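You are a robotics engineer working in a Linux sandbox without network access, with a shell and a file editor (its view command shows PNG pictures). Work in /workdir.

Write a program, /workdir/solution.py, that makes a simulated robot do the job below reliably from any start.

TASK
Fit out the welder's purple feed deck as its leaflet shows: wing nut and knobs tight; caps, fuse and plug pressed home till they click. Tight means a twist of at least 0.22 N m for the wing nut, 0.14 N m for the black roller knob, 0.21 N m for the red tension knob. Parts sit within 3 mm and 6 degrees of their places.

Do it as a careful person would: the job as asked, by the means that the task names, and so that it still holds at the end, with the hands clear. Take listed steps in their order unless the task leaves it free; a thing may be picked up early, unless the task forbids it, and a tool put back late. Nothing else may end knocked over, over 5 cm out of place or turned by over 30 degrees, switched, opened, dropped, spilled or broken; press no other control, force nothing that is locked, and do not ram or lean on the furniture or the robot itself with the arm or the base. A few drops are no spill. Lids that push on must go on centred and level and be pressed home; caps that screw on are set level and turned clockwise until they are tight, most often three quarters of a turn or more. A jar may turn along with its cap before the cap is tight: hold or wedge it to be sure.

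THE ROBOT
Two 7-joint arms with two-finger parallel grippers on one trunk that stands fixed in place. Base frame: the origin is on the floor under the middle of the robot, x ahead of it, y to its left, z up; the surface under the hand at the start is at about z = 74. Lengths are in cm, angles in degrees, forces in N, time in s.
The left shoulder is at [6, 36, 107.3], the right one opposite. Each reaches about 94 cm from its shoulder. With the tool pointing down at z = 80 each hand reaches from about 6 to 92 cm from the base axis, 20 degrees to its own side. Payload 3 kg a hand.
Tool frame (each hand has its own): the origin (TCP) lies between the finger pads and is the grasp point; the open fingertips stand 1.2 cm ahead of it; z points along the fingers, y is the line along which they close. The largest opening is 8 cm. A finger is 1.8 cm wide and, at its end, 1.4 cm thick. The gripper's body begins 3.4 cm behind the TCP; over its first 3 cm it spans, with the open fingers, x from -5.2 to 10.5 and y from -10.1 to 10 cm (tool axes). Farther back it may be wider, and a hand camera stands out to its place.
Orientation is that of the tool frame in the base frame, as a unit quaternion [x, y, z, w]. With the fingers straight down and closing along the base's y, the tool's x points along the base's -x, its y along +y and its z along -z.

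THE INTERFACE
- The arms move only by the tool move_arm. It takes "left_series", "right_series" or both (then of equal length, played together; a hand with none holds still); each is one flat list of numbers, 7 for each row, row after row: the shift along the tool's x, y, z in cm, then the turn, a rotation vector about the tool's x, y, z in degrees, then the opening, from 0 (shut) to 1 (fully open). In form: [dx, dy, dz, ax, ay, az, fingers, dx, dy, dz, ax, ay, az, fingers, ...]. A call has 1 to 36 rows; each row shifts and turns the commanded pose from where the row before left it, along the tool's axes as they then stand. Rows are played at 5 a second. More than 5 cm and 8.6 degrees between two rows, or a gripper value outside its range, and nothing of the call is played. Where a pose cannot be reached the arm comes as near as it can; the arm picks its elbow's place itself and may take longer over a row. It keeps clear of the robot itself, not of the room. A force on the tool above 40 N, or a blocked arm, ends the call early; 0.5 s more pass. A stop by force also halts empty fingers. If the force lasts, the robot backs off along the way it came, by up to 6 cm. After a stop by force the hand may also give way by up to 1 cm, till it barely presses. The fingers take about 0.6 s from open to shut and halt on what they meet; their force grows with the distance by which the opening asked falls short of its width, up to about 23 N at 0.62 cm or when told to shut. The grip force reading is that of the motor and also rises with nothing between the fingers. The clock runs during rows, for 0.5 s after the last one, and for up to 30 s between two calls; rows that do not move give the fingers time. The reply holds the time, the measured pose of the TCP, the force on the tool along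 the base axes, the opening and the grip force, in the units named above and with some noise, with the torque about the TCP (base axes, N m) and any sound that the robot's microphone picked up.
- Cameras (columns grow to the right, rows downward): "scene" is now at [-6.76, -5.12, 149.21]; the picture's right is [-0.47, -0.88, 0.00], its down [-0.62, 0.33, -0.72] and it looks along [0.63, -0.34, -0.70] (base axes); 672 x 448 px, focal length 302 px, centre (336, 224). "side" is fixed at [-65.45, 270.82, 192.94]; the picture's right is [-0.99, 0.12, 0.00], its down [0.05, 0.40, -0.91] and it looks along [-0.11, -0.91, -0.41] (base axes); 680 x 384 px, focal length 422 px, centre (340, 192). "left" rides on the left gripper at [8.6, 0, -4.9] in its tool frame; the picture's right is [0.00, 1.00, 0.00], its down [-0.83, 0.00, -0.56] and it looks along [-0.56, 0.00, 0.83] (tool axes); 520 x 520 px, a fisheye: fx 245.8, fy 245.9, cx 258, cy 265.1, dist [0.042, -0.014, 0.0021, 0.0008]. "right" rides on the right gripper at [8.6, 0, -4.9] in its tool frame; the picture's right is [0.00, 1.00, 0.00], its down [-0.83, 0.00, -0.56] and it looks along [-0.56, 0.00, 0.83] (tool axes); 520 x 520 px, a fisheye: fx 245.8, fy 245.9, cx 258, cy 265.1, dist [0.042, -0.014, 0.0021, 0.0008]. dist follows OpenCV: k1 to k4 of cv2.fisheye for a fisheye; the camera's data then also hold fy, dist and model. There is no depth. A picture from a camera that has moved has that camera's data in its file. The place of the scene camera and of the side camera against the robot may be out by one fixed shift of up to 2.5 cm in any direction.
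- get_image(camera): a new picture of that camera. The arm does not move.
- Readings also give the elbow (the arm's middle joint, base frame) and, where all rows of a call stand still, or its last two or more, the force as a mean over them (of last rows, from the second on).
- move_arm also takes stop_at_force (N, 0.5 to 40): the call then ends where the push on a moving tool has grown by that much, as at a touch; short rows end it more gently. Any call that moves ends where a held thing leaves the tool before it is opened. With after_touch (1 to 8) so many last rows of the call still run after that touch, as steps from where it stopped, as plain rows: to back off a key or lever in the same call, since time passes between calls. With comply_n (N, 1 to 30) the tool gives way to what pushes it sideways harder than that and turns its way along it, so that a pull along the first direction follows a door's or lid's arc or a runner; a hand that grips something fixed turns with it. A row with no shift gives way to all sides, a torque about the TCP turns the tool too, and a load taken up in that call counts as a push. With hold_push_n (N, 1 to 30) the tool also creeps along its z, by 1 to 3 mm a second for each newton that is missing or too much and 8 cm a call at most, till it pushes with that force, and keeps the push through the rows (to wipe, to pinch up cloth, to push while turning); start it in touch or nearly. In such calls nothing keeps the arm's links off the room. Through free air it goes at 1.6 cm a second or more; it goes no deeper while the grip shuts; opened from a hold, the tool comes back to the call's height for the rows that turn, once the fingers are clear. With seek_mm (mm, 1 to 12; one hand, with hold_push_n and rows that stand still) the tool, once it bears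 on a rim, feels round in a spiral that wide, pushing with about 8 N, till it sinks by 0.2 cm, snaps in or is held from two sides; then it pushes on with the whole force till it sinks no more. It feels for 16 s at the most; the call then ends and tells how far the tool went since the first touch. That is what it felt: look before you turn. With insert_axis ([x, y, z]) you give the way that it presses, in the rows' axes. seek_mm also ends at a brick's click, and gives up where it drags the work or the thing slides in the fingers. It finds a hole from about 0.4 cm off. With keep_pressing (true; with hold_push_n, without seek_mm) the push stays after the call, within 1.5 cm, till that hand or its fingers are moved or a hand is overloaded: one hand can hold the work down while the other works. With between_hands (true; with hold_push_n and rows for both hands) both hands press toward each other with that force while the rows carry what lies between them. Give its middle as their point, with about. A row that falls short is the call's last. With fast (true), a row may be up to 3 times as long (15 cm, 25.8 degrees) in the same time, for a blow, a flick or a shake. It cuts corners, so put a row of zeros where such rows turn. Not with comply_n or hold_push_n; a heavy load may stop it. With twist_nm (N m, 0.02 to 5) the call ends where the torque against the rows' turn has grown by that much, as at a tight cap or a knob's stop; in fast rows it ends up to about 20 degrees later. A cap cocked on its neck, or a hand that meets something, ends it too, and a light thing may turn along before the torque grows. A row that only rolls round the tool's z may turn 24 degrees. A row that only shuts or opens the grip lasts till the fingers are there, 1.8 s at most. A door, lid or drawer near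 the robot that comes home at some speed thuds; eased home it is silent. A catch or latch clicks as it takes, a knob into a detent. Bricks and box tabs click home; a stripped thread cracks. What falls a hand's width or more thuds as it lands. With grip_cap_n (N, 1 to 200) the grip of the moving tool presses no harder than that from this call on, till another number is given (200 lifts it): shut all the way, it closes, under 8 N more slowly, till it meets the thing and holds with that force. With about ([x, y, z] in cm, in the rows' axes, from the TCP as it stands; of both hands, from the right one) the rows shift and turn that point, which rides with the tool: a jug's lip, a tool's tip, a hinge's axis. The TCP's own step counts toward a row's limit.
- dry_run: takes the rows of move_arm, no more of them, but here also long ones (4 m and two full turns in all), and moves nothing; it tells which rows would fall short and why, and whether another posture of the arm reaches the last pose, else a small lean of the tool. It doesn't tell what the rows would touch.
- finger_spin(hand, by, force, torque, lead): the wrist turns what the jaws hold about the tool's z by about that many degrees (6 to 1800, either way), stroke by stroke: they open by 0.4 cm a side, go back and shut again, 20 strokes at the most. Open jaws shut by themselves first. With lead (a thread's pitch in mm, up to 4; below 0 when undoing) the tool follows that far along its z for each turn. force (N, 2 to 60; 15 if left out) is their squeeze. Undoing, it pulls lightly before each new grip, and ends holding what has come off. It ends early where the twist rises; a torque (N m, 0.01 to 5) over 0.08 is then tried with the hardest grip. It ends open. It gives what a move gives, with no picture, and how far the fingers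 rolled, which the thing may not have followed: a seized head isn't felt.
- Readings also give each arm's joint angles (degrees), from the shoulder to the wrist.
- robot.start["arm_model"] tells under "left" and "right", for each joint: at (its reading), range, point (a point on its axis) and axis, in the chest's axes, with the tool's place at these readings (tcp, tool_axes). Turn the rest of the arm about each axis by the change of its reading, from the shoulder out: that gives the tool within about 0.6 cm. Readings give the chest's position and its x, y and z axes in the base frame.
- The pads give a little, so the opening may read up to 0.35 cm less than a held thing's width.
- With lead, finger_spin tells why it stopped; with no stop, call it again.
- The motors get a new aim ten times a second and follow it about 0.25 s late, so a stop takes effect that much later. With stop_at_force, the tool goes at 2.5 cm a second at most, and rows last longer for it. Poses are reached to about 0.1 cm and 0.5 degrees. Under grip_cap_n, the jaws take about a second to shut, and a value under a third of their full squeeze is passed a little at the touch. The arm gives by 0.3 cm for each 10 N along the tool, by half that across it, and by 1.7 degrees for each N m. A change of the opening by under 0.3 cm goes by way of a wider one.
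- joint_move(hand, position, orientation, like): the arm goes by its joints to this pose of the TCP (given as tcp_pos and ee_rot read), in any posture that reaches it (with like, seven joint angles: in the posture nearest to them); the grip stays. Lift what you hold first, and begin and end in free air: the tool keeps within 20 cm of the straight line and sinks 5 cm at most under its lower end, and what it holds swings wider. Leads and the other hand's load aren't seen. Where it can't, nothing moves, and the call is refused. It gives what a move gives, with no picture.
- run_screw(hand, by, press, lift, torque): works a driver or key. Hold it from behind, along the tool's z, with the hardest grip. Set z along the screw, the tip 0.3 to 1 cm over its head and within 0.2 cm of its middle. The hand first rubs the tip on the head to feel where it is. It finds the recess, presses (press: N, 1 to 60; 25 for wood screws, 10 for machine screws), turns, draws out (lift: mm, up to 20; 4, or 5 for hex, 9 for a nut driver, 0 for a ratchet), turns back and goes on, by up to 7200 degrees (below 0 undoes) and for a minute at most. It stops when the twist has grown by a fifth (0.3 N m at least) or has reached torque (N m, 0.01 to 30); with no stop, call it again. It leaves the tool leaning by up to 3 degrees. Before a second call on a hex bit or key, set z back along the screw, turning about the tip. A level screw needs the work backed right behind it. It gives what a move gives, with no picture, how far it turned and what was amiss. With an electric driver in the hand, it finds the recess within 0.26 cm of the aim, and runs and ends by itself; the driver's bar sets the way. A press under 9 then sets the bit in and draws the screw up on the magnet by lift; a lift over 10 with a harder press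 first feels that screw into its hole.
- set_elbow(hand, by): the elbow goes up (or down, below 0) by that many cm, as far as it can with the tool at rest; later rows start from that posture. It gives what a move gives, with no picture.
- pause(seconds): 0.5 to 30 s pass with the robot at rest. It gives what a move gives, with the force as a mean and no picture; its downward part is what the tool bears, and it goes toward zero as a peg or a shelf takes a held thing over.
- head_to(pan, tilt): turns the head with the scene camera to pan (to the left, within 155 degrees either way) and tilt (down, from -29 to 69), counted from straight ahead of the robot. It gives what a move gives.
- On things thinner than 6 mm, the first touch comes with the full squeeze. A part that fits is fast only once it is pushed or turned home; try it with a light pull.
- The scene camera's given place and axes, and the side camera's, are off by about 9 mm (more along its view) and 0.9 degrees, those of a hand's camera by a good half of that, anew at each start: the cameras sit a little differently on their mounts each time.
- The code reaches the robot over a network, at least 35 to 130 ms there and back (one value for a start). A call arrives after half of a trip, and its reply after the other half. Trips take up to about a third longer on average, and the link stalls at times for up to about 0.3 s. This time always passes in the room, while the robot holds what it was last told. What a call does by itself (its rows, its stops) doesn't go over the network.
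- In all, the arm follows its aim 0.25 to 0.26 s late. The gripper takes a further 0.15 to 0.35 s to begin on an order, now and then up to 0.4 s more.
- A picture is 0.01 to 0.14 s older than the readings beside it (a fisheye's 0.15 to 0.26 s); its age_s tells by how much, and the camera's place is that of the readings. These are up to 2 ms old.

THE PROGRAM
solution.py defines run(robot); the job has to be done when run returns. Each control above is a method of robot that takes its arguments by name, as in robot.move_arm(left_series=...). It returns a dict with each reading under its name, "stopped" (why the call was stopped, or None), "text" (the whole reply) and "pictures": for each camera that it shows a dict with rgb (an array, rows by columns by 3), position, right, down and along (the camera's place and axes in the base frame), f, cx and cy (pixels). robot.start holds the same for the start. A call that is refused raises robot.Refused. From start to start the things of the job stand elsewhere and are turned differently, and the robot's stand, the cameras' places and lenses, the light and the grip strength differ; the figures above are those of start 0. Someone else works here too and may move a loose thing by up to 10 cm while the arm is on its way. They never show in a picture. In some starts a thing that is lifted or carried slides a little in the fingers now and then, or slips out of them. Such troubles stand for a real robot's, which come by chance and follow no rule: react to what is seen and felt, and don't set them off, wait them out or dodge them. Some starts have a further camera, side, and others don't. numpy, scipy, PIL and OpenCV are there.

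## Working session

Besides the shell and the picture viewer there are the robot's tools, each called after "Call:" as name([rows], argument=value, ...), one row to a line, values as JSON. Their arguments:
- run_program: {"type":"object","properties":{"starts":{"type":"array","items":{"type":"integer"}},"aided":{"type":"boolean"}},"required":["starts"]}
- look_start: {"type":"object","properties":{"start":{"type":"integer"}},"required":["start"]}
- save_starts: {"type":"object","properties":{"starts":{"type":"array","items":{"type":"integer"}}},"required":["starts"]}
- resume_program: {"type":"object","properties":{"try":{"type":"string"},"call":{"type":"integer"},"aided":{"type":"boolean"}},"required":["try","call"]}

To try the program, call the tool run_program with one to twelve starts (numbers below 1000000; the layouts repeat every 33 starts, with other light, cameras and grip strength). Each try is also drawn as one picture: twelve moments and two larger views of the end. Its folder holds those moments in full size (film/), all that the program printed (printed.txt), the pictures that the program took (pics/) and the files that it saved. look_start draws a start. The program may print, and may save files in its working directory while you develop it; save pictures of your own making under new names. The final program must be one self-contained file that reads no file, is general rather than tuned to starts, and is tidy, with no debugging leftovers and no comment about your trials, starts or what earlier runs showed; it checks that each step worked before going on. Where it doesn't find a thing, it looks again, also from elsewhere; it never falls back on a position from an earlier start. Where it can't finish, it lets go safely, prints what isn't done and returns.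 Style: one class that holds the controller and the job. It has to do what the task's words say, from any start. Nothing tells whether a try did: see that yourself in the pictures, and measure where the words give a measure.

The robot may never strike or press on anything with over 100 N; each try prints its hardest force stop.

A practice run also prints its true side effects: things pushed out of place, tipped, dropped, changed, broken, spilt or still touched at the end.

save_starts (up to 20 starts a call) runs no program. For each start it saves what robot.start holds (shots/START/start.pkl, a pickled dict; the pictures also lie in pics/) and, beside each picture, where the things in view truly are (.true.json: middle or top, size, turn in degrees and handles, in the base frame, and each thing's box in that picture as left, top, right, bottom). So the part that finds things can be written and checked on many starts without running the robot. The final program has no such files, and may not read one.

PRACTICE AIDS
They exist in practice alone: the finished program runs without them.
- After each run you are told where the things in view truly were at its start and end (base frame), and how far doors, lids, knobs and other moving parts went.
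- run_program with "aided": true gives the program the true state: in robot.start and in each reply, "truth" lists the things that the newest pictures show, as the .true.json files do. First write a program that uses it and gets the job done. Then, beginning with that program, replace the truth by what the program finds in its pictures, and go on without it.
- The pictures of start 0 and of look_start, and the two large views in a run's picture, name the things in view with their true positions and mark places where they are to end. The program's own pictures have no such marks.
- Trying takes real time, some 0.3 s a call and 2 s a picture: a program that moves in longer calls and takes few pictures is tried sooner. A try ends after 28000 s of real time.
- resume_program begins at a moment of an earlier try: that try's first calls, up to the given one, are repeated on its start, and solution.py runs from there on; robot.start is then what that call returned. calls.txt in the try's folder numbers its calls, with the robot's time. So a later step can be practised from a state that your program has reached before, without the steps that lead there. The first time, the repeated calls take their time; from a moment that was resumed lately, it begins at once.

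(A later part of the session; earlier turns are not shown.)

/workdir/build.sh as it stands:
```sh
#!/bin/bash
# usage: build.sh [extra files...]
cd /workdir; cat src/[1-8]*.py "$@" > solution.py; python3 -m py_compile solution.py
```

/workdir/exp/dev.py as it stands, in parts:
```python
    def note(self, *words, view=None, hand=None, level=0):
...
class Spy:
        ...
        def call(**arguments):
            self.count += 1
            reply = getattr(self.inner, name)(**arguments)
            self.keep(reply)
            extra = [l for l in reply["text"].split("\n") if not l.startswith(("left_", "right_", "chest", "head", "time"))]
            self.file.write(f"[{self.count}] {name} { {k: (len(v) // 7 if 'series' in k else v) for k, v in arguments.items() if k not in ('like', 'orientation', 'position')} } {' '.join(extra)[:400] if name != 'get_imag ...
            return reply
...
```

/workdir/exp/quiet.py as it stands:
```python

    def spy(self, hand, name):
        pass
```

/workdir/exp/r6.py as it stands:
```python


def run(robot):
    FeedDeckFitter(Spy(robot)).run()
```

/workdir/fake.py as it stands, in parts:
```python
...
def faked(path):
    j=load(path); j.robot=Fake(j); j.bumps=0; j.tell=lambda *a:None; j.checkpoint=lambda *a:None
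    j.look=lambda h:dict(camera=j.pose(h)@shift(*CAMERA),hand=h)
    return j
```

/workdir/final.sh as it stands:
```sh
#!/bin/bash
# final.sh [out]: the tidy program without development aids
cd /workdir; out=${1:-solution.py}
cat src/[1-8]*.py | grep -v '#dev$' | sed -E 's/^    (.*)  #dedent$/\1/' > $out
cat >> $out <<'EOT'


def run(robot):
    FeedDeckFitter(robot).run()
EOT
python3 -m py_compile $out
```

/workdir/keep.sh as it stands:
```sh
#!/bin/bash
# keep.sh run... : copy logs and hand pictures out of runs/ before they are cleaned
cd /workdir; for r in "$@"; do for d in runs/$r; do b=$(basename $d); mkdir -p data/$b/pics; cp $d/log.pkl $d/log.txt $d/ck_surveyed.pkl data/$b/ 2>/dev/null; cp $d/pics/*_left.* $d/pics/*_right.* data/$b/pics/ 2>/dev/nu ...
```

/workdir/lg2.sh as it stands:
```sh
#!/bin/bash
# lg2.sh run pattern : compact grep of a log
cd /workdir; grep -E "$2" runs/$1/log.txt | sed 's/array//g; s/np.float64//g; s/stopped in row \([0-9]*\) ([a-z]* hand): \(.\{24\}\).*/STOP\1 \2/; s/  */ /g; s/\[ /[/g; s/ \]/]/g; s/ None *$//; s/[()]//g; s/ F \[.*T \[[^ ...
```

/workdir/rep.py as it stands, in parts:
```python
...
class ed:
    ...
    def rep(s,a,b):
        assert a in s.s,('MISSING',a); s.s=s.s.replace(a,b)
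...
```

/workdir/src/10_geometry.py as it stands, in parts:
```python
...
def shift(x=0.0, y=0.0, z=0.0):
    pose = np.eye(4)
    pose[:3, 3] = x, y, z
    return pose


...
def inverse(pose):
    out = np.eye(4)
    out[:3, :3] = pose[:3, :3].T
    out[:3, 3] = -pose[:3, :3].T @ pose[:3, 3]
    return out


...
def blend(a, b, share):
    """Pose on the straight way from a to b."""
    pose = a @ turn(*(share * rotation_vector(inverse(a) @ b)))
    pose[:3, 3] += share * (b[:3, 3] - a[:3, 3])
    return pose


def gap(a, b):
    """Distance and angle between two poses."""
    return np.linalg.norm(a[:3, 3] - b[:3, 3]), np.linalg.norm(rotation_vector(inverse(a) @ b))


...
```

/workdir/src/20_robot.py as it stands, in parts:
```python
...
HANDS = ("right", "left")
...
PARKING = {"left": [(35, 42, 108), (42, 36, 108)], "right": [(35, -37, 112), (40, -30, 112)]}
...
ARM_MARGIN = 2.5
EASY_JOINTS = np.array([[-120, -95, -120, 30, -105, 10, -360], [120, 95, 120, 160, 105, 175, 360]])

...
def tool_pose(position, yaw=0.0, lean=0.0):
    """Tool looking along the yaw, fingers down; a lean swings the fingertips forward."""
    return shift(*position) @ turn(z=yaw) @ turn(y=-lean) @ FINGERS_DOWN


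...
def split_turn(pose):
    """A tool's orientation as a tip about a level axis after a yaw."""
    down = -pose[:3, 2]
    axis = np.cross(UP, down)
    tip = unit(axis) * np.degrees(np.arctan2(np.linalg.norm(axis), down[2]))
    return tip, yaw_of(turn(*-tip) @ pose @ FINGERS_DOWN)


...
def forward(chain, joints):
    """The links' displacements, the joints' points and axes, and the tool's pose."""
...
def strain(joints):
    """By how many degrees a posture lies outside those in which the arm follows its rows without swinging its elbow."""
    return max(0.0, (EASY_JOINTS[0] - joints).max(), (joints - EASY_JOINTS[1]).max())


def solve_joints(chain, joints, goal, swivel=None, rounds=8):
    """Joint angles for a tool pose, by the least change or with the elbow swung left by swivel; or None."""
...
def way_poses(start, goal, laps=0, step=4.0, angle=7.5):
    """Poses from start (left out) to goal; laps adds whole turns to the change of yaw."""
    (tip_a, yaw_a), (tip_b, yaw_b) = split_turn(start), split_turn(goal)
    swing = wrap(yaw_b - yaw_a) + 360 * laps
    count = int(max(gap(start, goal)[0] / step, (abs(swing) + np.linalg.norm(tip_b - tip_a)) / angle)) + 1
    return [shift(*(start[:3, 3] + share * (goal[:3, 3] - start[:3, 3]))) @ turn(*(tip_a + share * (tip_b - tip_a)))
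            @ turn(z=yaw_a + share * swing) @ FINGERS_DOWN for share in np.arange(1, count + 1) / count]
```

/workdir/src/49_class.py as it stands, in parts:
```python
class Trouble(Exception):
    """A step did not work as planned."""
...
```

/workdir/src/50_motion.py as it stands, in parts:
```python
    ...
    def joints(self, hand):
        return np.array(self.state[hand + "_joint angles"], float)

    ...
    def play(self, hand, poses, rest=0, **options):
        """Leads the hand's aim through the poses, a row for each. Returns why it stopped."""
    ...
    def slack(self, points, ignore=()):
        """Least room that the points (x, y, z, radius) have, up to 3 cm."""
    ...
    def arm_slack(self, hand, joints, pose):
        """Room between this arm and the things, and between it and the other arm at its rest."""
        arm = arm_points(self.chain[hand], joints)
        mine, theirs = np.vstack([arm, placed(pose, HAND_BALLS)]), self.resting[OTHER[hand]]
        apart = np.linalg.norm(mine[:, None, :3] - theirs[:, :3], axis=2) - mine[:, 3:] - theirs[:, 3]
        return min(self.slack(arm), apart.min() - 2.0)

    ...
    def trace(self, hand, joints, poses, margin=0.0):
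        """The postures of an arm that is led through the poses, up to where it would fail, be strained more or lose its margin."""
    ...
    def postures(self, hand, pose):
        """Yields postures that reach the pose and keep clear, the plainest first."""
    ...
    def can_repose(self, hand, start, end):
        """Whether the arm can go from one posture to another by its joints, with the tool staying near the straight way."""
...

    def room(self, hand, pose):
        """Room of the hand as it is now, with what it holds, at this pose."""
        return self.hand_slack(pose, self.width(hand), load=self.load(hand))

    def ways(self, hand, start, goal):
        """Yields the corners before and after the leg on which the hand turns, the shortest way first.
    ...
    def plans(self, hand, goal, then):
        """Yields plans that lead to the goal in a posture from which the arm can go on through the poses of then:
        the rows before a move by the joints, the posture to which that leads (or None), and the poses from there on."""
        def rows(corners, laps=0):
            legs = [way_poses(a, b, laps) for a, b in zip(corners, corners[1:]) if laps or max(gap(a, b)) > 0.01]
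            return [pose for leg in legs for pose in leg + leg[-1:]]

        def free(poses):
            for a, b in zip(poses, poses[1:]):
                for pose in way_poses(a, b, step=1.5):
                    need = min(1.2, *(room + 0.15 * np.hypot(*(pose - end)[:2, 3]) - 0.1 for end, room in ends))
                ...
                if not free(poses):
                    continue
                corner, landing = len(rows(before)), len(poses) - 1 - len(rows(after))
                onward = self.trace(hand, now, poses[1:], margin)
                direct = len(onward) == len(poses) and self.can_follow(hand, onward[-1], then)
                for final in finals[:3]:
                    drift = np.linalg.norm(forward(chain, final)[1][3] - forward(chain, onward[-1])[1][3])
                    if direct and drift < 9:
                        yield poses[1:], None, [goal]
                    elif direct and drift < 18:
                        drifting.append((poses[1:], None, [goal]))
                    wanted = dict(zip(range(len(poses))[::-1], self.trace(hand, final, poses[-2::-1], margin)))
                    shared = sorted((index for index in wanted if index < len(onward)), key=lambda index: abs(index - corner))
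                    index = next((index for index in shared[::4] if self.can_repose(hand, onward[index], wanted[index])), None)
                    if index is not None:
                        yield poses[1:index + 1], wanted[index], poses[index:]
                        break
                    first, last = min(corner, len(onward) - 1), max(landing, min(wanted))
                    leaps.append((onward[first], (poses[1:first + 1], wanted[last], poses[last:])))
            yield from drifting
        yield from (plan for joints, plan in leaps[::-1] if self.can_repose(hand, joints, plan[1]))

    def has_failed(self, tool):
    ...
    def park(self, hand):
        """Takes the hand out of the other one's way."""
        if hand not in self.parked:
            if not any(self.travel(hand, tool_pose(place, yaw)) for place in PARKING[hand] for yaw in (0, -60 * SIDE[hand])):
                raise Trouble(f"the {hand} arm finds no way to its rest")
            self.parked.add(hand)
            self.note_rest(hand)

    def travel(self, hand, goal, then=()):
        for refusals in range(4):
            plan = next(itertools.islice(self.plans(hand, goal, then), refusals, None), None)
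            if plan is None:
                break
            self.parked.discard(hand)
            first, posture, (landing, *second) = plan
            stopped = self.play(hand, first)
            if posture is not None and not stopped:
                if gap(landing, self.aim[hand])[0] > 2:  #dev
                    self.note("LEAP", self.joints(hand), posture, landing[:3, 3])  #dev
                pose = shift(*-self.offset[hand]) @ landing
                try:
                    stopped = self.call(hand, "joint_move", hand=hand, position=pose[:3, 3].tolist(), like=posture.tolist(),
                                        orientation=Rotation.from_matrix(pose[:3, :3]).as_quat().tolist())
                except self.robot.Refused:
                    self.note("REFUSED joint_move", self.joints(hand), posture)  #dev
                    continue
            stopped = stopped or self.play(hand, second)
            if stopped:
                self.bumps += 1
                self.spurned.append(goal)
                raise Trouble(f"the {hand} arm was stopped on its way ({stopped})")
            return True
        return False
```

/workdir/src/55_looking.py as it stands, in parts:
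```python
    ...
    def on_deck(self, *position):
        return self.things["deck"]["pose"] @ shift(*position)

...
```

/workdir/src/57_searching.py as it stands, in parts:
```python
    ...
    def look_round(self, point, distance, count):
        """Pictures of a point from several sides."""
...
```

```bash
cd /workdir && cat > t55.py <<'EOF'
from fake import *
rng=np.random.default_rng(int(sys.argv[2])); j=faked(f'runs/{sys.argv[1]}/ck_surveyed.pkl'); fails=0; N=0; t0=time.time(); miss=0
for k in range(int(sys.argv[3])):
    p=j.on_deck(rng.uniform(-33,30),rng.choice([rng.uniform(-38,36),rng.uniform(-38,-25)]),1)[:3,3]
    if j.slack(np.r_[p,0][None],['table'])<0: p[2]+=4
    if j.slack(np.r_[p,0][None],['table'])<0: continue
    saved=(dict(j.state),dict(j.aim),set(j.parked),dict(j.resting)); N+=1
    try:
        V=j.look_round(p,rng.choice([14,20]),3); miss+=len(V)<3
        for h in HANDS: j.park(h)
    except Trouble as e:
        h='right' if 'right' in str(e) else 'left'; fails+=1
        print((inverse(j.on_deck())@[*p,1])[:3],e,j.joints(h),j.aim[h][:3,3],*split_turn(j.aim[h]),'slack %.1f room %.1f'%(j.arm_slack(h,j.joints(h),j.aim[h]),j.room(h,j.aim[h])))
        if fails<3:
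          goal=tool_pose(PARKING[h][0])
          for before,after in j.ways(h,j.aim[h],goal):
            P=[p for a,b in zip(before+after,(before+after)[1:]) for p in way_poses(a,b)]
            T=j.trace(h,j.joints(h),P,0); B=j.trace(h,next(j.postures(h,goal)),P[::-1],0)
            print('   ',len(P),len(T),T[-1],len(B),B[-1],'room %.1f'%min(j.room(h,p) for p in P))
        j.state,j.aim,j.parked,j.resting=saved; j.robot.st=j.state
print('N',N,'fails',fails,'fewer views',miss,'%.0fs'%(time.time()-t0),'leaps',j.robot.jm//100)
EOF
export OMP_NUM_THREADS=1; timeout 500 python3 t55.py 031_start26 1 120 > /tmp/a1.txt & timeout 500 python3 t55.py 031_start27 2 120 > /tmp/a2.txt; wait; cat /tmp/a1.txt /tmp/a2.txt | sed 's/  */ /g' | cut -c1-200
```

```text
[ 8.19 -6.09 5. ] the right arm finds no way to its rest [ 85.55 38.64 -69.28 131.16 96.21 17.47 -58.87] [ 63.07 -27.1 93.64] [ 0. -36. 0.] 0.0 slack 3.0 room 3.0
 9 4 [ 119.24 34.69 -106.97 148.67 60.82 30.62 -34.73] 9 [-10.13 -4.51 16. 150.51 -15.35 6.18 20.99] room 3.0
 12 6 [ 121.18 39.42 -111.74 147.47 59.13 37.03 -33.39] 10 [ -6. -9.33 13.32 149.69 -7.26 11.7 14.42] room 3.0
 15 11 [ 121.03 41.27 -120.11 143.53 38.68 65.94 -31.36] 14 [ 1.99 2.1 6.75 142.64 -14.05 14.29 21.67] room 3.0
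 15 11 [ 121.03 41.27 -120.11 143.53 38.68 65.94 -31.36] 14 [ 1.99 2.1 6.75 142.64 -14.05 14.29 21.67] room 3.0
 15 11 [ 120.92 41.39 -120.04 143.52 38.8 66.02 -31.45] 14 [ 1.95 1.81 6.85 142.61 -13.72 14.61 21.39] room 3.0
[ -9.95 -33.68 1. ] the right arm finds no way to its rest [ 62.55 41.86 -69.04 147.67 10.13 14.61 80.02] [ 49.77 -54.22 85.57] [-36. 0. 0.] -90.0 slack 3.0 room 3.0
 17 7 [ 110.33 27.88 -117.02 157.41 3.03 32.34 46.89] 16 [-46.07 -0.87 31.24 149.49 -53.83 35.72 105.24] room 3.0
 19 8 [ 112.01 29.05 -118.87 157.04 3.93 34. 45.7 ] 18 [-46.95 1.79 31.75 147.19 -58.56 37.71 113.79] room 3.0
 20 8 [ 109.9 31.72 -118.13 154.71 4.58 36.4 48.99] 19 [-48.04 -1.94 33.2 145.92 -54.44 40.04 114.15] room 3.0
 22 9 [ 109.16 35.21 -119.57 151.48 5.26 40.69 51.33] 20 [-48.47 -7.47 33.92 144.06 -47.97 43.16 111.8 ] room 3.0
 28 16 [ 123.69 11.79 -116.22 137.41 14.12 48.74 29.37] 26 [-10.65 2.1 3.87 144.32 -38.95 37.45 109.2 ] room 3.0
 27 15 [ 123.45 11.89 -115.99 137.4 14.26 48.77 29.27] 26 [-12.02 2.58 3.08 144.28 -44.69 37.77 113.41] room 3.0
 29 18 [ 123.12 12.03 -115.67 137.39 14.46 48.8 22.16] 27 [-15.2 -2.79 3.82 144.15 -47.53 42.68 113.24] room 3.0
N 117 fails 2 fewer views 0 62s leaps 8
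[ 4.3 -32.71 1. ] the right arm finds no way to its rest [ 58.95 67.25 -65.94 122.98 76.95 22.39 7.17] [ 63.79 -53.26 85.59] [-31.18 -18. 0. ] -59.999999999999986 slack 3.0 room 2.1
 13 10 [ 113.65 55.66 -122.22 152.77 43.31 62.02 -22.46] 14 [-29.35 19.63 14.09 127.96 -76.71 27.38 107.16] room 2.8
 15 11 [ 113.61 55.98 -122.72 152.39 42.99 62.74 -22.48] 16 [-28.03 23.4 12.85 123.27 -80.87 28.87 114.74] room 2.1
 16 11 [ 108.76 55.09 -118.75 149.9 44.42 59.47 -18.91] 17 [-29.11 21.1 14.11 124.11 -78.02 29.28 111.77] room 2.1
 18 13 [ 108.73 56.34 -121.52 147.93 42.56 62.97 -18.86] 19 [-29.37 21.26 14.38 124.06 -78.28 29.36 111.97] room 2.1
 24 20 [ 120.41 41.98 -119.73 143.44 39.33 66.46 -31.9 ] 25 [ -1.85 25.38 -15.21 123.35 -73.36 19.35 113.91] room 2.1
 24 20 [ 120.18 42.24 -119.57 143.41 39.58 66.63 -32.1 ] 25 [ -3.2 23.29 -13.62 124.11 -71.8 20.53 111.53] room 2.1
 25 21 [ 119.21 43.34 -118.92 143.28 40.61 67.39 -32.9 ] 26 [ -7.66 21.11 -8.72 124.63 -71.43 22.65 109.75] room 2.1
[ 13.37 -37.86 1. ] the right arm finds no way to its rest [ 57.26 69.17 -64.78 117.98 57.81 11.92 27.48] [ 69.18 -52.04 88.33] [-41.57 -24. 0. ] -59.99999999999999 slack 3.0 room 3.0
 15 11 [ 116.99 48.21 -122.18 151.65 35.62 52.03 -12.97] 15 [-30.95 18.56 21.73 124.9 -82.35 36.64 109.8 ] room 3.0
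 17 12 [ 116.94 49.35 -123.44 150.6 35.16 54.22 -13.29] 17 [-30.32 19.66 21.64 121.06 -83.48 38.99 113.14] room 3.0
 19 13 [ 111.97 49.28 -120.03 147.34 35.46 52.28 -9.81] 18 [-30.42 17.99 22.34 117.35 -81.01 41.28 112.53] room 3.0
 24 19 [ 120.03 29.58 -115.6 140.54 31.87 57.59 -25.57] 23 [ -2.79 17.9 -4.72 124.72 -64.2 29.78 105.48] room 3.0
 24 19 [ 120.03 29.58 -115.6 140.54 31.87 57.59 -25.57] 23 [ -2.79 17.9 -4.72 124.72 -64.2 29.78 105.48] room 3.0
 25 20 [ 119.02 30.57 -114.77 140.42 32.97 58.14 -26.39] 24 [ -4.49 16.85 -4.39 121.49 -69.42 32.69 108.14] room 3.0
[ -5.36 -34.66 1. ] the right arm finds no way to its rest [ 65.58 65.86 -70.51 134.86 53.99 30.34 49.21] [ 54.35 -55.15 85.59] [-36. 0. 0.] -90.00000000000001 slack 3.0 room 3.0
N 116 fails 3 fewer views 2 81s leaps 5
```

```bash
cd /workdir && python3 - <<'EOF'
from rep import ed
with ed('src/20_robot.py') as f:
    f.rep('[[-120, -95, -120, 30, -105, 10, -360], [120, 95, 120, 160, 105, 175, 360]]','[[-140, -95, -140, 30, -105, 10, -360], [140, 95, 140, 160, 105, 175, 360]]')
with ed('src/50_motion.py') as f:
    f.rep('''    def room(self''','''    def reposing(self, hand, start, end, splits=2):
        """The postures through which such a move leads, split up if need be; empty if there is no way."""
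        if self.can_repose(hand, start, end):
            return [end]
        chain = self.chain[hand]
        halfway = blend(forward(chain, start)[3], forward(chain, end)[3], 0.5)
        between = solve_joints(chain, (start + end) / 2, halfway, rounds=20) if splits else None
        if between is None or strain(between) > max(strain(start), 10) or self.arm_slack(hand, between, halfway) < 0:
            return []
        first = self.reposing(hand, start, between, splits - 1)
        second = first and self.reposing(hand, between, end, splits - 1)
        return second and first + second

    def room(self''')
    f.rep('''the rows before a move by the joints, the posture to which that leads (or None), and the poses from there on."""''','''the rows before the moves by the joints, the postures to which those lead, and the poses from there on."""''')
    f.rep("yield poses[1:], None, [goal]","yield poses[1:], [], [goal]")
    f.rep("drifting.append((poses[1:], None, [goal]))","drifting.append((poses[1:], [], [goal]))")
    f.rep("yield poses[1:index + 1], wanted[index], poses[index:]","yield poses[1:index + 1], [wanted[index]], poses[index:]")
    f.rep("leaps.append((onward[first], (poses[1:first + 1], wanted[last], poses[last:])))","""leaps.append((poses[1:first + 1], onward[first], wanted[last], poses[last:]))
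                    leaps += [(poses[1:index + 1], onward[index], wanted[index], poses[index:]) for index in shared[:1]]""")
    f.rep("""        yield from (plan for joints, plan in leaps[::-1] if self.can_repose(hand, joints, plan[1]))
""","""        for first, joints, posture, second in leaps[::-1]:
            postures = self.reposing(hand, joints, posture)
            if postures:
                yield first, postures, second
""")
    f.between('    def travel(',None,'''    def repose(self, hand, postures, landing):
        """Goes by the joints through the postures, the last of which has the tool at landing. Returns why it stopped."""
        for posture in postures:
            pose = shift(*-self.offset[hand]) @ (landing if posture is postures[-1] else forward(self.chain[hand], posture)[3])
            stopped = self.call(hand, "joint_move", hand=hand, position=pose[:3, 3].tolist(), like=posture.tolist(),
                                orientation=Rotation.from_matrix(pose[:3, :3]).as_quat().tolist())
            if stopped:
                return stopped
        return None

    def travel(self, hand, goal, then=()):
        refused = []
        for _ in range(5):
            plans = (plan for plan in self.plans(hand, goal, then)
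                     if not any(np.abs(posture - other).max() < 10 for posture in plan[1][-1:] for other in refused))
            first, postures, (landing, *second) = next(plans, (None, [], [None]))
            if first is None:
                break
            self.parked.discard(hand)
            if len(postures) > 1 or postures and gap(landing, ([self.aim[hand]] + first)[-1])[0] > 2:  #dev
                self.note("LEAP", self.joints(hand), postures, landing[:3, 3])  #dev
            try:
                stopped = self.play(hand, first) or self.repose(hand, postures, landing) or self.play(hand, second)
            except self.robot.Refused as refusal:
                self.note("REFUSED", self.joints(hand), postures, refusal)  #dev
                refused += postures[-1:]
                continue
            if stopped:
                self.bumps += 1
                self.spurned.append(goal)
                raise Trouble(f"the {hand} arm was stopped on its way ({stopped})")
            return True
        return False
''')
    f.rep("except self.robot.Refused as refusal:\n","except self.robot.Refused as refusal:  #refused\n")
EOF
sed -i "s/ as refusal:  #refused/ as refusal:  #refused/" src/50_motion.py
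python3 - <<'EOF'
from rep import ed
with ed('final.sh') as f:
    f.rep("sed -E 's/^    (.*)  #dedent$/\\1/'","sed -E 's/^    (.*)  #dedent$/\\1/; s/ as refusal:  #refused/:/'")
EOF
./build.sh exp/quiet.py exp/dev.py exp/r6.py; export OMP_NUM_THREADS=1; timeout 500 python3 t55.py 031_start26 1 200 > /tmp/a1.txt & timeout 500 python3 t55.py 031_start27 2 200 > /tmp/a2.txt; wait; cat /tmp/a1.txt /tmp/a2.txt | sed 's/  */ /g' | cut -c1-200
```

```text
N 192 fails 0 fewer views 0 98s leaps 44
N 190 fails 0 fewer views 3 100s leaps 29
```

```bash
cd /workdir && rm -rf runs/00* runs/01* runs/02[0-8]* && rm -rf src_v2 && cp -r src src_v2 && ./build.sh exp/quiet.py exp/dev.py exp/r6.py
```

```text
(no output)
```

Call:
run_program(starts=[2,3,4,6,7,8,9,10,11,12], aided=true)

```text
start 2: the program ran to its end; ended at 1454 s after 920 calls; force stops 0; side effects: none; picture: runs/032_start2/film.png
truly, at the start (base frame, cm): brake washer middle [68.2, 8.5, 75.5], turned -90.0 degrees; blue wire spool middle [74.3, 4.5, 79.5], turned -90.0 degrees; spool washer middle [67.9, 2.3, 75.5], turned -86.0 degrees; spool collar middle [89.2, -14.0, 74.7], turned 138.0 degrees; drive roller middle [88.8, -40.0, 74.6], turned 89.0 degrees; inlet guide middle [76.2, -38.2, 75.6], turned 178.0 degrees; outlet guide middle [72.7, -50.9, 75.6], turned 34.0 degrees; pressure arm middle [62.0, -51.0, 75.3], turned 109.0 degrees; idler bearing middle [84.6, -44.5, 74.4], turned 176.0 degrees; wing nut middle [53.2, -19.0, 75.2], turned -101.0 degrees; black roller knob middle [89.9, -29.1, 74.9], turned -57.0 degrees; yellow bearing cap middle [53.7, -27.2, 74.6], turned -174.0 degrees; green pivot cap middle [69.5, -44.5, 74.6], turned 120.0 degrees; red tension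 knob middle [78.1, -42.3, 75.3], turned -115.0 degrees; orange fuse middle [82.9, -48.9, 75.3], turned -79.0 degrees; polarity plug middle [61.4, -18.5, 75.8], turned -121.0 degrees
truly, at the end (base frame, cm): blue wire spool middle [75.2, -12.8, 82.4], turned 4.0 degrees; spool washer middle [75.2, -12.8, 84.8], turned -11.0 degrees; spool collar middle [75.2, -12.8, 85.7], turned -71.0 degrees; inlet guide middle [75.0, -24.6, 79.6], turned -90.0 degrees; outlet guide middle [74.9, -32.4, 79.6], turned 90.0 degrees; pressure arm middle [76.9, -28.5, 80.5], turned -90.0 degrees; wing nut middle [75.2, -12.8, 87.6], turned -16.0 degrees; black roller knob middle [73.4, -28.5, 82.1], turned 7.0 degrees; yellow bearing cap middle [76.3, -28.5, 81.8], turned -159.0 degrees; green pivot cap middle [77.4, -23.5, 80.9], turned 91.0 degrees; red tension knob middle [77.4, -33.5, 81.5], turned 23.0 degrees; orange fuse middle [68.2, -24.8, 79.3], turned 90.0 degrees; polarity plug middle [68.2, -31.4, 80.0], turned -90.0 degrees
Trying again: the right hand finds no way to the place of the outlet guide.
Trying again: the outlet guide slipped out of the fingers.
Trying again: the fingers did not close on the outlet guide.
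Trying again: the green cap is not where it was.
All parts are fitted.

start 3: the program ran to its end; ended at 1376 s after 862 calls; force stops 0; side effects: none; picture: runs/032_start3/film.png
truly, at the start (base frame, cm): brake washer middle [63.2, 8.5, 75.5], turned -90.0 degrees; blue wire spool middle [69.3, 4.5, 79.5], turned -90.0 degrees; spool washer middle [63.0, 2.4, 75.5], turned -89.0 degrees; spool collar middle [81.0, 5.7, 74.7], turned -126.0 degrees; drive roller middle [78.5, -48.6, 74.6], turned 37.0 degrees; inlet guide middle [53.4, -9.9, 75.6], turned 156.0 degrees; outlet guide middle [89.9, -50.0, 75.6], turned -49.0 degrees; pressure arm middle [66.9, -43.1, 75.3], turned -171.0 degrees; idler bearing middle [49.8, -30.5, 74.4], turned 52.0 degrees; wing nut middle [77.8, 0.7, 75.2], turned -6.0 degrees; black roller knob middle [82.3, -23.2, 74.9], turned -47.0 degrees; yellow bearing cap middle [50.0, -39.4, 74.6], turned 97.0 degrees; green pivot cap middle [81.1, -37.5, 74.6], turned 11.0 degrees; red tension knob middle [78.1, -55.2, 75.3], turned 147.0 degrees; orange fuse middle [57.9, -38.2, 75.3], turned 140.0 degrees; polarity plug middle [49.7, -49.9, 75.8], turned -170.0 degrees
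truly, at the end (base frame, cm): blue wire spool middle [70.2, -12.8, 82.4], turned -1.0 degrees; spool washer middle [70.2, -12.8, 84.8], turned -15.0 degrees; spool collar middle [70.1, -12.8, 85.7], turned -125.0 degrees; drive roller middle [68.5, -28.5, 80.6], turned 0.0 degrees; inlet guide middle [70.0, -24.6, 79.6], turned -90.0 degrees; outlet guide middle [69.9, -32.4, 79.6], turned 90.0 degrees; pressure arm middle [71.9, -28.5, 80.5], turned -90.0 degrees; idler bearing middle [71.2, -28.6, 80.6], turned 52.0 degrees; wing nut middle [70.2, -12.8, 87.6], turned 163.0 degrees; black roller knob middle [68.4, -28.5, 82.1], turned 64.0 degrees; yellow bearing cap middle [71.3, -28.5, 81.8], turned 112.0 degrees; green pivot cap middle [72.4, -23.5, 81.0], turned -4.0 degrees; red tension knob middle [72.4, -33.5, 81.5], turned -16.0 degrees; orange fuse middle [63.2, -24.8, 79.3], turned -91.0 degrees; polarity plug middle [63.2, -31.4, 80.0], turned -90.0 degrees; stop pin middle [62.7, 31.0, 76.9], turned -90.0 degrees
Trying again: the black knob is not where it was.
All parts are fitted.

start 4: the program ran to its end; ended at 1337 s after 802 calls; force stops 0; side effects: none; picture: runs/032_start4/film.png
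truly, at the start (base frame, cm): brake washer middle [58.2, 3.5, 75.5], turned -90.0 degrees; blue wire spool middle [64.3, -0.5, 79.5], turned -90.0 degrees; spool washer middle [57.6, -3.7, 75.5], turned -92.0 degrees; spool collar middle [74.1, -4.5, 74.7], turned -118.0 degrees; drive roller middle [45.3, -48.6, 74.6], turned 13.0 degrees; inlet guide middle [67.8, -53.9, 75.6], turned -70.0 degrees; outlet guide middle [80.7, -33.4, 75.6], turned -108.0 degrees; pressure arm middle [86.2, -58.5, 75.3], turned -25.0 degrees; idler bearing middle [81.2, -26.8, 74.4], turned -16.0 degrees; wing nut middle [81.1, -9.1, 75.2], turned -99.0 degrees; black roller knob middle [74.3, -48.9, 74.9], turned -17.0 degrees; yellow bearing cap middle [63.5, -49.7, 74.6], turned -82.0 degrees; green pivot cap middle [80.9, -40.5, 74.6], turned 169.0 degrees; red tension knob middle [45.7, -22.6, 75.3], turned 101.0 degrees; orange fuse middle [74.9, -43.4, 75.3], turned 90.0 degrees; polarity plug middle [59.4, -46.0, 75.8], turned 53.0 degrees
truly, at the end (base frame, cm): blue wire spool middle [65.2, -17.8, 82.4], turned -1.0 degrees; spool washer middle [65.2, -17.7, 84.8], turned 13.0 degrees; spool collar middle [65.2, -17.7, 85.7], turned -104.0 degrees; drive roller middle [63.5, -33.5, 80.6], turned -2.0 degrees; inlet guide middle [65.0, -29.6, 79.6], turned 90.0 degrees; outlet guide middle [65.0, -37.4, 79.6], turned 91.0 degrees; pressure arm middle [67.0, -33.5, 80.5], turned -90.0 degrees; wing nut middle [65.2, -17.8, 87.6], turned -16.0 degrees; black roller knob middle [63.5, -33.5, 82.1], turned 94.0 degrees; green pivot cap middle [67.5, -28.5, 80.9], turned 159.0 degrees; red tension knob middle [67.5, -38.5, 81.5], turned -148.0 degrees; orange fuse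 middle [58.3, -29.8, 79.3], turned 90.0 degrees; polarity plug middle [58.3, -36.4, 80.0], turned 90.0 degrees; stop pin middle [57.7, 26.0, 76.9], turned -90.0 degrees; stop pin middle [57.7, 20.8, 76.9], turned -90.0 degrees; stop pin middle [62.9, 26.0, 76.9], turned -90.0 degrees
All parts are fitted.

start 6: the program ran to its end; ended at 1303 s after 863 calls; force stops 0; side effects: none; picture: runs/032_start6/film.png
truly, at the start (base frame, cm): brake washer middle [53.2, 8.5, 75.5], turned -90.0 degrees; blue wire spool middle [59.3, 4.5, 79.5], turned -90.0 degrees; spool washer middle [52.9, 0.7, 75.5], turned -94.0 degrees; spool collar middle [80.3, 4.7, 74.7], turned 55.0 degrees; drive roller middle [73.9, -29.8, 74.6], turned 13.0 degrees; inlet guide middle [72.2, -50.1, 75.6], turned 57.0 degrees; outlet guide middle [81.9, -48.8, 75.6], turned -97.0 degrees; pressure arm middle [41.3, -30.6, 75.3], turned -73.0 degrees; idler bearing middle [69.1, -40.5, 74.4], turned 73.0 degrees; wing nut middle [67.8, 12.6, 75.2], turned -137.0 degrees; black roller knob middle [32.5, -35.3, 74.9], turned 85.0 degrees; yellow bearing cap middle [80.1, -40.7, 74.6], turned -110.0 degrees; green pivot cap middle [44.6, -47.4, 74.6], turned 12.0 degrees; red tension knob middle [62.1, -45.7, 75.3], turned -90.0 degrees; orange fuse middle [48.6, -23.7, 75.3], turned 100.0 degrees; polarity plug middle [58.4, -41.8, 75.8], turned -175.0 degrees
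truly, at the end (base frame, cm): blue wire spool middle [60.2, -12.8, 82.4], turned 0.0 degrees; spool washer middle [60.2, -12.8, 84.8], turned -140.0 degrees; spool collar middle [60.2, -12.8, 85.7], turned 70.0 degrees; drive roller middle [58.5, -28.5, 80.6], turned -1.0 degrees; inlet guide middle [60.0, -24.6, 79.6], turned -90.0 degrees; outlet guide middle [60.0, -32.4, 79.6], turned -90.0 degrees; pressure arm middle [62.0, -28.5, 80.5], turned -90.0 degrees; wing nut middle [60.2, -12.8, 87.6], turned -16.0 degrees; black roller knob middle [58.5, -28.5, 82.1], turned -170.0 degrees; green pivot cap middle [62.5, -23.5, 80.9], turned -3.0 degrees; red tension knob middle [62.5, -33.5, 81.5], turned 17.0 degrees; orange fuse middle [53.3, -24.8, 79.3], turned 90.0 degrees; polarity plug middle [53.3, -31.4, 80.0], turned -90.0 degrees; stop pin middle [52.7, 31.0, 76.9], turned -90.0 degrees; stop pin middle [52.7, 25.8, 76.9], turned -90.0 degrees; stop pin middle [57.9, 31.0, 76.9], turned -90.0 degrees
Trying again: the pressure arm is not where it was.
All parts are fitted.

start 7: the program ran to its end; ended at 1627 s after 1068 calls; force stops 1, the hardest at 40 N; side effects: none; picture: runs/032_start7/film.png
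truly, at the start (base frame, cm): brake washer middle [52.8, 8.1, 75.5], turned -89.0 degrees; blue wire spool middle [59.3, 4.5, 79.5], turned -90.0 degrees; spool washer middle [53.3, 2.2, 75.5], turned -90.0 degrees; spool collar middle [75.2, -28.4, 74.7], turned 46.0 degrees; drive roller middle [42.5, -17.5, 74.6], turned 156.0 degrees; inlet guide middle [75.6, -45.6, 75.6], turned -86.0 degrees; outlet guide middle [83.0, -56.7, 75.6], turned -113.0 degrees; pressure arm middle [38.9, -26.7, 75.3], turned 3.0 degrees; idler bearing middle [73.5, -35.9, 74.4], turned -45.0 degrees; wing nut middle [78.5, 4.5, 75.2], turned 54.0 degrees; black roller knob middle [41.0, -43.2, 74.9], turned -140.0 degrees; yellow bearing cap middle [65.0, -58.1, 74.6], turned 12.0 degrees; green pivot cap middle [47.0, -53.4, 74.6], turned -77.0 degrees; red tension knob middle [54.1, -44.9, 75.3], turned -102.0 degrees; orange fuse middle [46.4, -38.3, 75.3], turned 123.0 degrees; polarity plug middle [78.3, -51.1, 75.8], turned -177.0 degrees
truly, at the end (base frame, cm): blue wire spool middle [60.2, -12.8, 82.4], turned 1.0 degrees; spool washer middle [60.2, -12.8, 84.8], turned -15.0 degrees; spool collar middle [60.2, -12.9, 85.7], turned 61.0 degrees; drive roller middle [58.5, -28.5, 80.6], turned -180.0 degrees; inlet guide middle [59.9, -24.6, 79.6], turned 89.0 degrees; outlet guide middle [59.9, -32.4, 79.6], turned 90.0 degrees; pressure arm middle [61.9, -28.5, 80.5], turned -90.0 degrees; wing nut middle [60.2, -12.8, 87.6], turned -11.0 degrees; black roller knob middle [58.4, -28.5, 82.1], turned -35.0 degrees; green pivot cap middle [62.5, -23.5, 80.9], turned -17.0 degrees; red tension knob middle [62.4, -33.5, 81.5], turned -14.0 degrees; orange fuse middle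 [53.3, -24.8, 79.3], turned -90.0 degrees; polarity plug middle [53.2, -31.4, 80.0], turned -90.0 degrees; stop pin middle [52.7, 31.0, 76.9], turned -90.0 degrees; stop pin middle [52.7, 25.8, 76.9], turned -90.0 degrees; stop pin middle [57.9, 31.0, 76.9], turned -90.0 degrees
Trying again: the red knob does not go onto its place.
All parts are fitted.

start 8: the program ran to its end; ended at 1612 s after 1056 calls; force stops 1, the hardest at 47 N; side effects: none; picture: runs/032_start8/film.png
truly, at the start (base frame, cm): brake washer middle [58.2, -1.5, 75.5], turned -90.0 degrees; blue wire spool middle [64.3, -5.5, 79.5], turned -90.0 degrees; spool washer middle [58.2, -9.0, 75.5], turned -90.0 degrees; spool collar middle [80.2, -26.5, 74.7], turned 58.0 degrees; drive roller middle [49.4, -47.0, 74.6], turned -44.0 degrees; inlet guide middle [81.9, -63.9, 75.6], turned -9.0 degrees; outlet guide middle [42.0, -52.5, 75.6], turned -35.0 degrees; pressure arm middle [69.2, -61.4, 75.3], turned 104.0 degrees; idler bearing middle [81.7, -47.6, 74.4], turned 121.0 degrees; wing nut middle [77.7, -34.0, 75.2], turned 120.0 degrees; black roller knob middle [80.9, -42.6, 74.9], turned 89.0 degrees; yellow bearing cap middle [63.6, -60.3, 74.6], turned -71.0 degrees; green pivot cap middle [60.3, -50.4, 74.6], turned 112.0 degrees; red tension knob middle [56.1, -57.0, 75.3], turned -60.0 degrees; orange fuse middle [76.9, -65.7, 75.3], turned -22.0 degrees; polarity plug middle [71.5, -48.2, 75.8], turned -162.0 degrees
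truly, at the end (base frame, cm): blue wire spool middle [65.2, -22.7, 82.4], turned 11.0 degrees; spool washer middle [65.2, -22.8, 84.8], turned -15.0 degrees; spool collar middle [65.2, -22.8, 85.7], turned 59.0 degrees; drive roller middle [63.5, -38.4, 80.6], turned -90.0 degrees; inlet guide middle [65.0, -34.6, 79.6], turned -90.0 degrees; outlet guide middle [65.0, -42.3, 79.6], turned 90.0 degrees; pressure arm middle [67.0, -38.5, 80.5], turned -90.0 degrees; wing nut middle [65.2, -22.8, 87.6], turned -12.0 degrees; black roller knob middle [63.5, -38.5, 82.1], turned -178.0 degrees; yellow bearing cap middle [66.4, -38.5, 81.8], turned -11.0 degrees; green pivot cap middle [67.5, -33.5, 80.9], turned 41.0 degrees; red tension knob middle [67.5, -43.5, 81.5], turned 94.0 degrees; orange fuse middle [58.3, -34.8, 79.3], turned 90.0 degrees; polarity plug middle [58.3, -41.3, 80.0], turned -90.0 degrees; stop pin middle [57.7, 21.0, 76.9], turned -90.0 degrees
Trying again: the spool slipped out of the fingers.
Trying again: the drive roller does not go onto its place.
All parts are fitted.

start 9: the program ran to its end; ended at 1225 s after 777 calls; force stops 0; side effects: none; picture: runs/032_start9/film.png
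truly, at the start (base frame, cm): brake washer middle [53.2, 8.5, 75.5], turned -90.0 degrees; blue wire spool middle [59.3, 4.5, 79.5], turned -90.0 degrees; spool washer middle [53.2, 1.7, 75.5], turned -88.0 degrees; spool collar middle [46.8, -15.7, 74.7], turned -38.0 degrees; drive roller middle [39.9, -29.0, 74.6], turned 162.0 degrees; inlet guide middle [71.8, -10.2, 75.6], turned 73.0 degrees; outlet guide middle [86.9, -41.4, 75.6], turned -69.0 degrees; pressure arm middle [70.3, -48.5, 75.3], turned -101.0 degrees; idler bearing middle [41.9, -16.0, 74.4], turned -177.0 degrees; wing nut middle [73.3, 3.3, 75.2], turned -118.0 degrees; black roller knob middle [68.8, -38.9, 74.9], turned 69.0 degrees; yellow bearing cap middle [71.4, -23.8, 74.6], turned 125.0 degrees; green pivot cap middle [94.3, -40.7, 74.6], turned 109.0 degrees; red tension knob middle [72.6, -16.5, 75.3], turned -36.0 degrees; orange fuse middle [44.7, -31.3, 75.3], turned -70.0 degrees; polarity plug middle [76.2, -28.0, 75.8], turned -81.0 degrees
truly, at the end (base frame, cm): blue wire spool middle [60.2, -12.7, 82.4], turned 1.0 degrees; spool washer middle [60.2, -12.7, 84.8], turned -13.0 degrees; spool collar middle [60.1, -12.8, 85.7], turned -23.0 degrees; drive roller middle [58.5, -28.5, 80.6], turned 180.0 degrees; inlet guide middle [60.0, -24.6, 79.6], turned -90.0 degrees; outlet guide middle [60.0, -32.3, 79.6], turned -90.0 degrees; pressure arm middle [62.0, -28.4, 80.5], turned -90.0 degrees; wing nut middle [60.2, -12.8, 87.6], turned -21.0 degrees; black roller knob middle [58.5, -28.5, 82.1], turned -150.0 degrees; green pivot cap middle [62.5, -23.5, 80.9], turned -86.0 degrees; red tension knob middle [62.5, -33.5, 81.5], turned 62.0 degrees; orange fuse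 middle [53.3, -24.8, 79.3], turned 90.0 degrees; polarity plug middle [53.3, -31.4, 80.0], turned -90.0 degrees; stop pin middle [52.7, 31.0, 76.9], turned -90.0 degrees; stop pin middle [52.7, 25.8, 76.9], turned -90.0 degrees; stop pin middle [57.9, 31.0, 76.9], turned -90.0 degrees
Trying again: the pressure arm is not where it was.
All parts are fitted.

start 10: the program ran to its end; ended at 1299 s after 786 calls; force stops 0; side effects: none; picture: runs/032_start10/film.png
truly, at the start (base frame, cm): brake washer middle [63.2, 8.6, 75.5], turned -92.0 degrees; blue wire spool middle [69.3, 4.5, 79.5], turned -90.0 degrees; spool washer middle [62.7, 0.6, 75.5], turned -90.0 degrees; spool collar middle [54.5, -11.2, 74.7], turned 35.0 degrees; drive roller middle [55.2, -32.9, 74.6], turned 26.0 degrees; inlet guide middle [71.1, -53.8, 75.6], turned -121.0 degrees; outlet guide middle [67.1, -48.2, 75.6], turned 137.0 degrees; pressure arm middle [81.8, -33.7, 75.3], turned -87.0 degrees; idler bearing middle [72.2, -39.8, 74.4], turned 142.0 degrees; wing nut middle [48.0, -8.6, 75.2], turned 110.0 degrees; black roller knob middle [44.5, -41.1, 74.9], turned -59.0 degrees; yellow bearing cap middle [65.5, -53.9, 74.6], turned 8.0 degrees; green pivot cap middle [82.5, -24.1, 74.6], turned -162.0 degrees; red tension knob middle [85.7, -44.5, 75.3], turned 154.0 degrees; orange fuse middle [81.6, -53.2, 75.3], turned -26.0 degrees; polarity plug middle [93.7, -45.3, 75.8], turned 116.0 degrees
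truly, at the end (base frame, cm): blue wire spool middle [70.2, -12.8, 82.4], turned 5.0 degrees; spool washer middle [70.2, -12.8, 84.8], turned -134.0 degrees; spool collar middle [70.2, -12.8, 85.7], turned 51.0 degrees; drive roller middle [68.5, -28.5, 80.6], turned 0.0 degrees; inlet guide middle [70.0, -24.6, 79.6], turned 90.0 degrees; outlet guide middle [70.0, -32.4, 79.6], turned -90.0 degrees; pressure arm middle [72.0, -28.5, 80.5], turned -90.0 degrees; idler bearing middle [71.3, -28.5, 80.6], turned -173.0 degrees; wing nut middle [70.2, -12.8, 87.6], turned -21.0 degrees; black roller knob middle [68.5, -28.5, 82.1], turned 72.0 degrees; yellow bearing cap middle [71.3, -28.5, 81.7], turned 38.0 degrees; green pivot cap middle [72.5, -23.5, 80.9], turned 168.0 degrees; red tension knob middle [72.5, -33.5, 81.5], turned -97.0 degrees; orange fuse middle [63.3, -24.8, 79.3], turned 90.0 degrees; polarity plug middle [63.3, -31.4, 80.0], turned 90.0 degrees; stop pin middle [62.7, 31.0, 76.9], turned -90.0 degrees
Trying again: the black knob is not where it was.
All parts are fitted.

start 11: the program ran to its end; ended at 1403 s after 902 calls; force stops 0; side effects: none; picture: runs/032_start11/film.png
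truly, at the start (base frame, cm): brake washer middle [53.2, 8.5, 75.5], turned -90.0 degrees; blue wire spool middle [59.3, 4.5, 79.5], turned -90.0 degrees; spool washer middle [53.5, 1.7, 75.5], turned -93.0 degrees; spool collar middle [73.1, -21.8, 74.7], turned 58.0 degrees; drive roller middle [36.8, -51.5, 74.6], turned 178.0 degrees; inlet guide middle [36.5, -33.3, 75.6], turned -166.0 degrees; outlet guide middle [72.6, -50.6, 75.6], turned 163.0 degrees; pressure arm middle [75.1, -35.3, 75.3], turned -86.0 degrees; idler bearing middle [84.0, -45.3, 74.4], turned 152.0 degrees; wing nut middle [69.5, 9.6, 75.2], turned 110.0 degrees; black roller knob middle [58.3, -49.4, 74.9], turned 51.0 degrees; yellow bearing cap middle [46.1, -44.9, 74.6], turned -171.0 degrees; green pivot cap middle [67.4, -46.3, 74.6], turned -128.0 degrees; red tension knob middle [81.7, -35.5, 75.3], turned 117.0 degrees; orange fuse middle [46.5, -40.5, 75.3], turned -40.0 degrees; polarity plug middle [40.8, -28.7, 75.8], turned -179.0 degrees
truly, at the end (base frame, cm): blue wire spool middle [60.2, -12.8, 82.4], turned 1.0 degrees; spool washer middle [60.2, -12.8, 84.8], turned -17.0 degrees; spool collar middle [60.2, -12.8, 85.7], turned 72.0 degrees; drive roller middle [58.4, -28.5, 80.6], turned -92.0 degrees; inlet guide middle [60.0, -24.6, 79.6], turned -90.0 degrees; outlet guide middle [59.9, -32.4, 79.6], turned -89.0 degrees; pressure arm middle [61.9, -28.5, 80.5], turned -90.0 degrees; wing nut middle [60.2, -12.8, 87.6], turned -59.0 degrees; black roller knob middle [58.4, -28.5, 82.1], turned 124.0 degrees; green pivot cap middle [62.5, -23.5, 81.0], turned -143.0 degrees; red tension knob middle [62.4, -33.5, 81.5], turned -46.0 degrees; orange fuse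 middle [53.3, -24.8, 79.3], turned 90.0 degrees; polarity plug middle [53.2, -31.3, 80.0], turned -90.0 degrees; stop pin middle [52.7, 31.0, 76.9], turned -90.0 degrees; stop pin middle [52.7, 25.8, 76.9], turned -90.0 degrees; stop pin middle [57.9, 31.0, 76.9], turned -90.0 degrees
All parts are fitted.

start 12: the program ran to its end; ended at 1350 s after 780 calls; force stops 0; side effects: none; picture: runs/032_start12/film.png
truly, at the start (base frame, cm): brake washer middle [58.2, 13.5, 75.5], turned -90.0 degrees; blue wire spool middle [64.3, 9.5, 79.5], turned -90.0 degrees; spool washer middle [58.7, 6.5, 75.5], turned -90.0 degrees; spool collar middle [51.9, 4.7, 74.7], turned -49.0 degrees; drive roller middle [57.3, -34.3, 74.6], turned -11.0 degrees; inlet guide middle [57.7, -50.3, 75.6], turned -6.0 degrees; outlet guide middle [82.5, -39.9, 75.6], turned -96.0 degrees; pressure arm middle [48.6, -19.5, 75.3], turned -78.0 degrees; idler bearing middle [82.3, -13.2, 74.4], turned -144.0 degrees; wing nut middle [80.8, 8.0, 75.2], turned 48.0 degrees; black roller knob middle [76.3, -40.3, 74.9], turned -167.0 degrees; yellow bearing cap middle [68.9, -38.1, 74.6], turned 9.0 degrees; green pivot cap middle [70.9, -50.1, 74.6], turned -100.0 degrees; red tension knob middle [75.3, -47.6, 75.3], turned -71.0 degrees; orange fuse middle [76.4, -30.5, 75.3], turned 76.0 degrees; polarity plug middle [63.9, -35.1, 75.8], turned 67.0 degrees
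truly, at the end (base frame, cm): blue wire spool middle [65.2, -7.8, 82.4], turned 1.0 degrees; spool washer middle [65.2, -7.8, 84.8], turned -76.0 degrees; spool collar middle [65.2, -7.8, 85.7], turned -33.0 degrees; drive roller middle [63.5, -23.4, 80.6], turned -90.0 degrees; inlet guide middle [65.0, -19.6, 79.6], turned -90.0 degrees; outlet guide middle [65.0, -27.4, 79.6], turned 90.0 degrees; pressure arm middle [67.0, -23.5, 80.5], turned -90.0 degrees; wing nut middle [65.2, -7.8, 87.6], turned 152.0 degrees; black roller knob middle [63.5, -23.5, 82.1], turned -60.0 degrees; green pivot cap middle [67.5, -18.5, 80.9], turned 17.0 degrees; red tension knob middle [67.5, -28.5, 81.5], turned 48.0 degrees; orange fuse middle [58.3, -19.8, 79.3], turned -90.0 degrees; polarity plug middle [58.3, -26.4, 80.0], turned 90.0 degrees; stop pin middle [57.7, 36.0, 76.9], turned -90.0 degrees; stop pin middle [57.7, 30.8, 76.9], turned -90.0 degrees; stop pin middle [57.7, 25.6, 76.9], turned -90.0 degrees
All parts are fitted.
```

```bash
cd /workdir; ./keep.sh '032*'; grep -c -E "REFUSED|LEAP" runs/032*/log.txt | tr '\n' ' '; for s in 2 7 8; do echo "-- $s"; W=140 ./lg2.sh 032_start$s "TROUBLE|DROP"; grep -n "above 40\|force of\|blocked" runs/032_start$s/replies.txt | cut -c1-260; done
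```

```text
runs/032_start10/log.txt:0 runs/032_start11/log.txt:0 runs/032_start12/log.txt:2 runs/032_start2/log.txt:2 runs/032_start3/log.txt:0 runs/032_start4/log.txt:3 runs/032_start6/log.txt:0 runs/032_start7/log.txt:3 runs/032_start8/log.txt:3 runs/032_start9/log.txt:0 -- 2
[502] 814.5 TROUBLE the right hand finds no way to the place of the outlet guide
[505] 818.6 DROP | at [-1.68 -29.68 12.44] yaw 34.69 w 0.01 23.00
[506] 820.2 TROUBLE the outlet guide slipped out of the fingers
[536] 883.4 TROUBLE the fingers did not close on the outlet guide
[673] 1087.3 TROUBLE the green cap is not where it was
-- 7
[874] 1320.9 TROUBLE the red knob does not go onto its place
-- 8
[109] 225.6 DROP | at [0.6 13. 15.26] yaw 0.16 w 0.00 20.10 STOP1 the force on the tool pa
[110] 227.4 TROUBLE the spool slipped out of the fingers
[540] 808.6 TROUBLE the drive roller does not go onto its place
```

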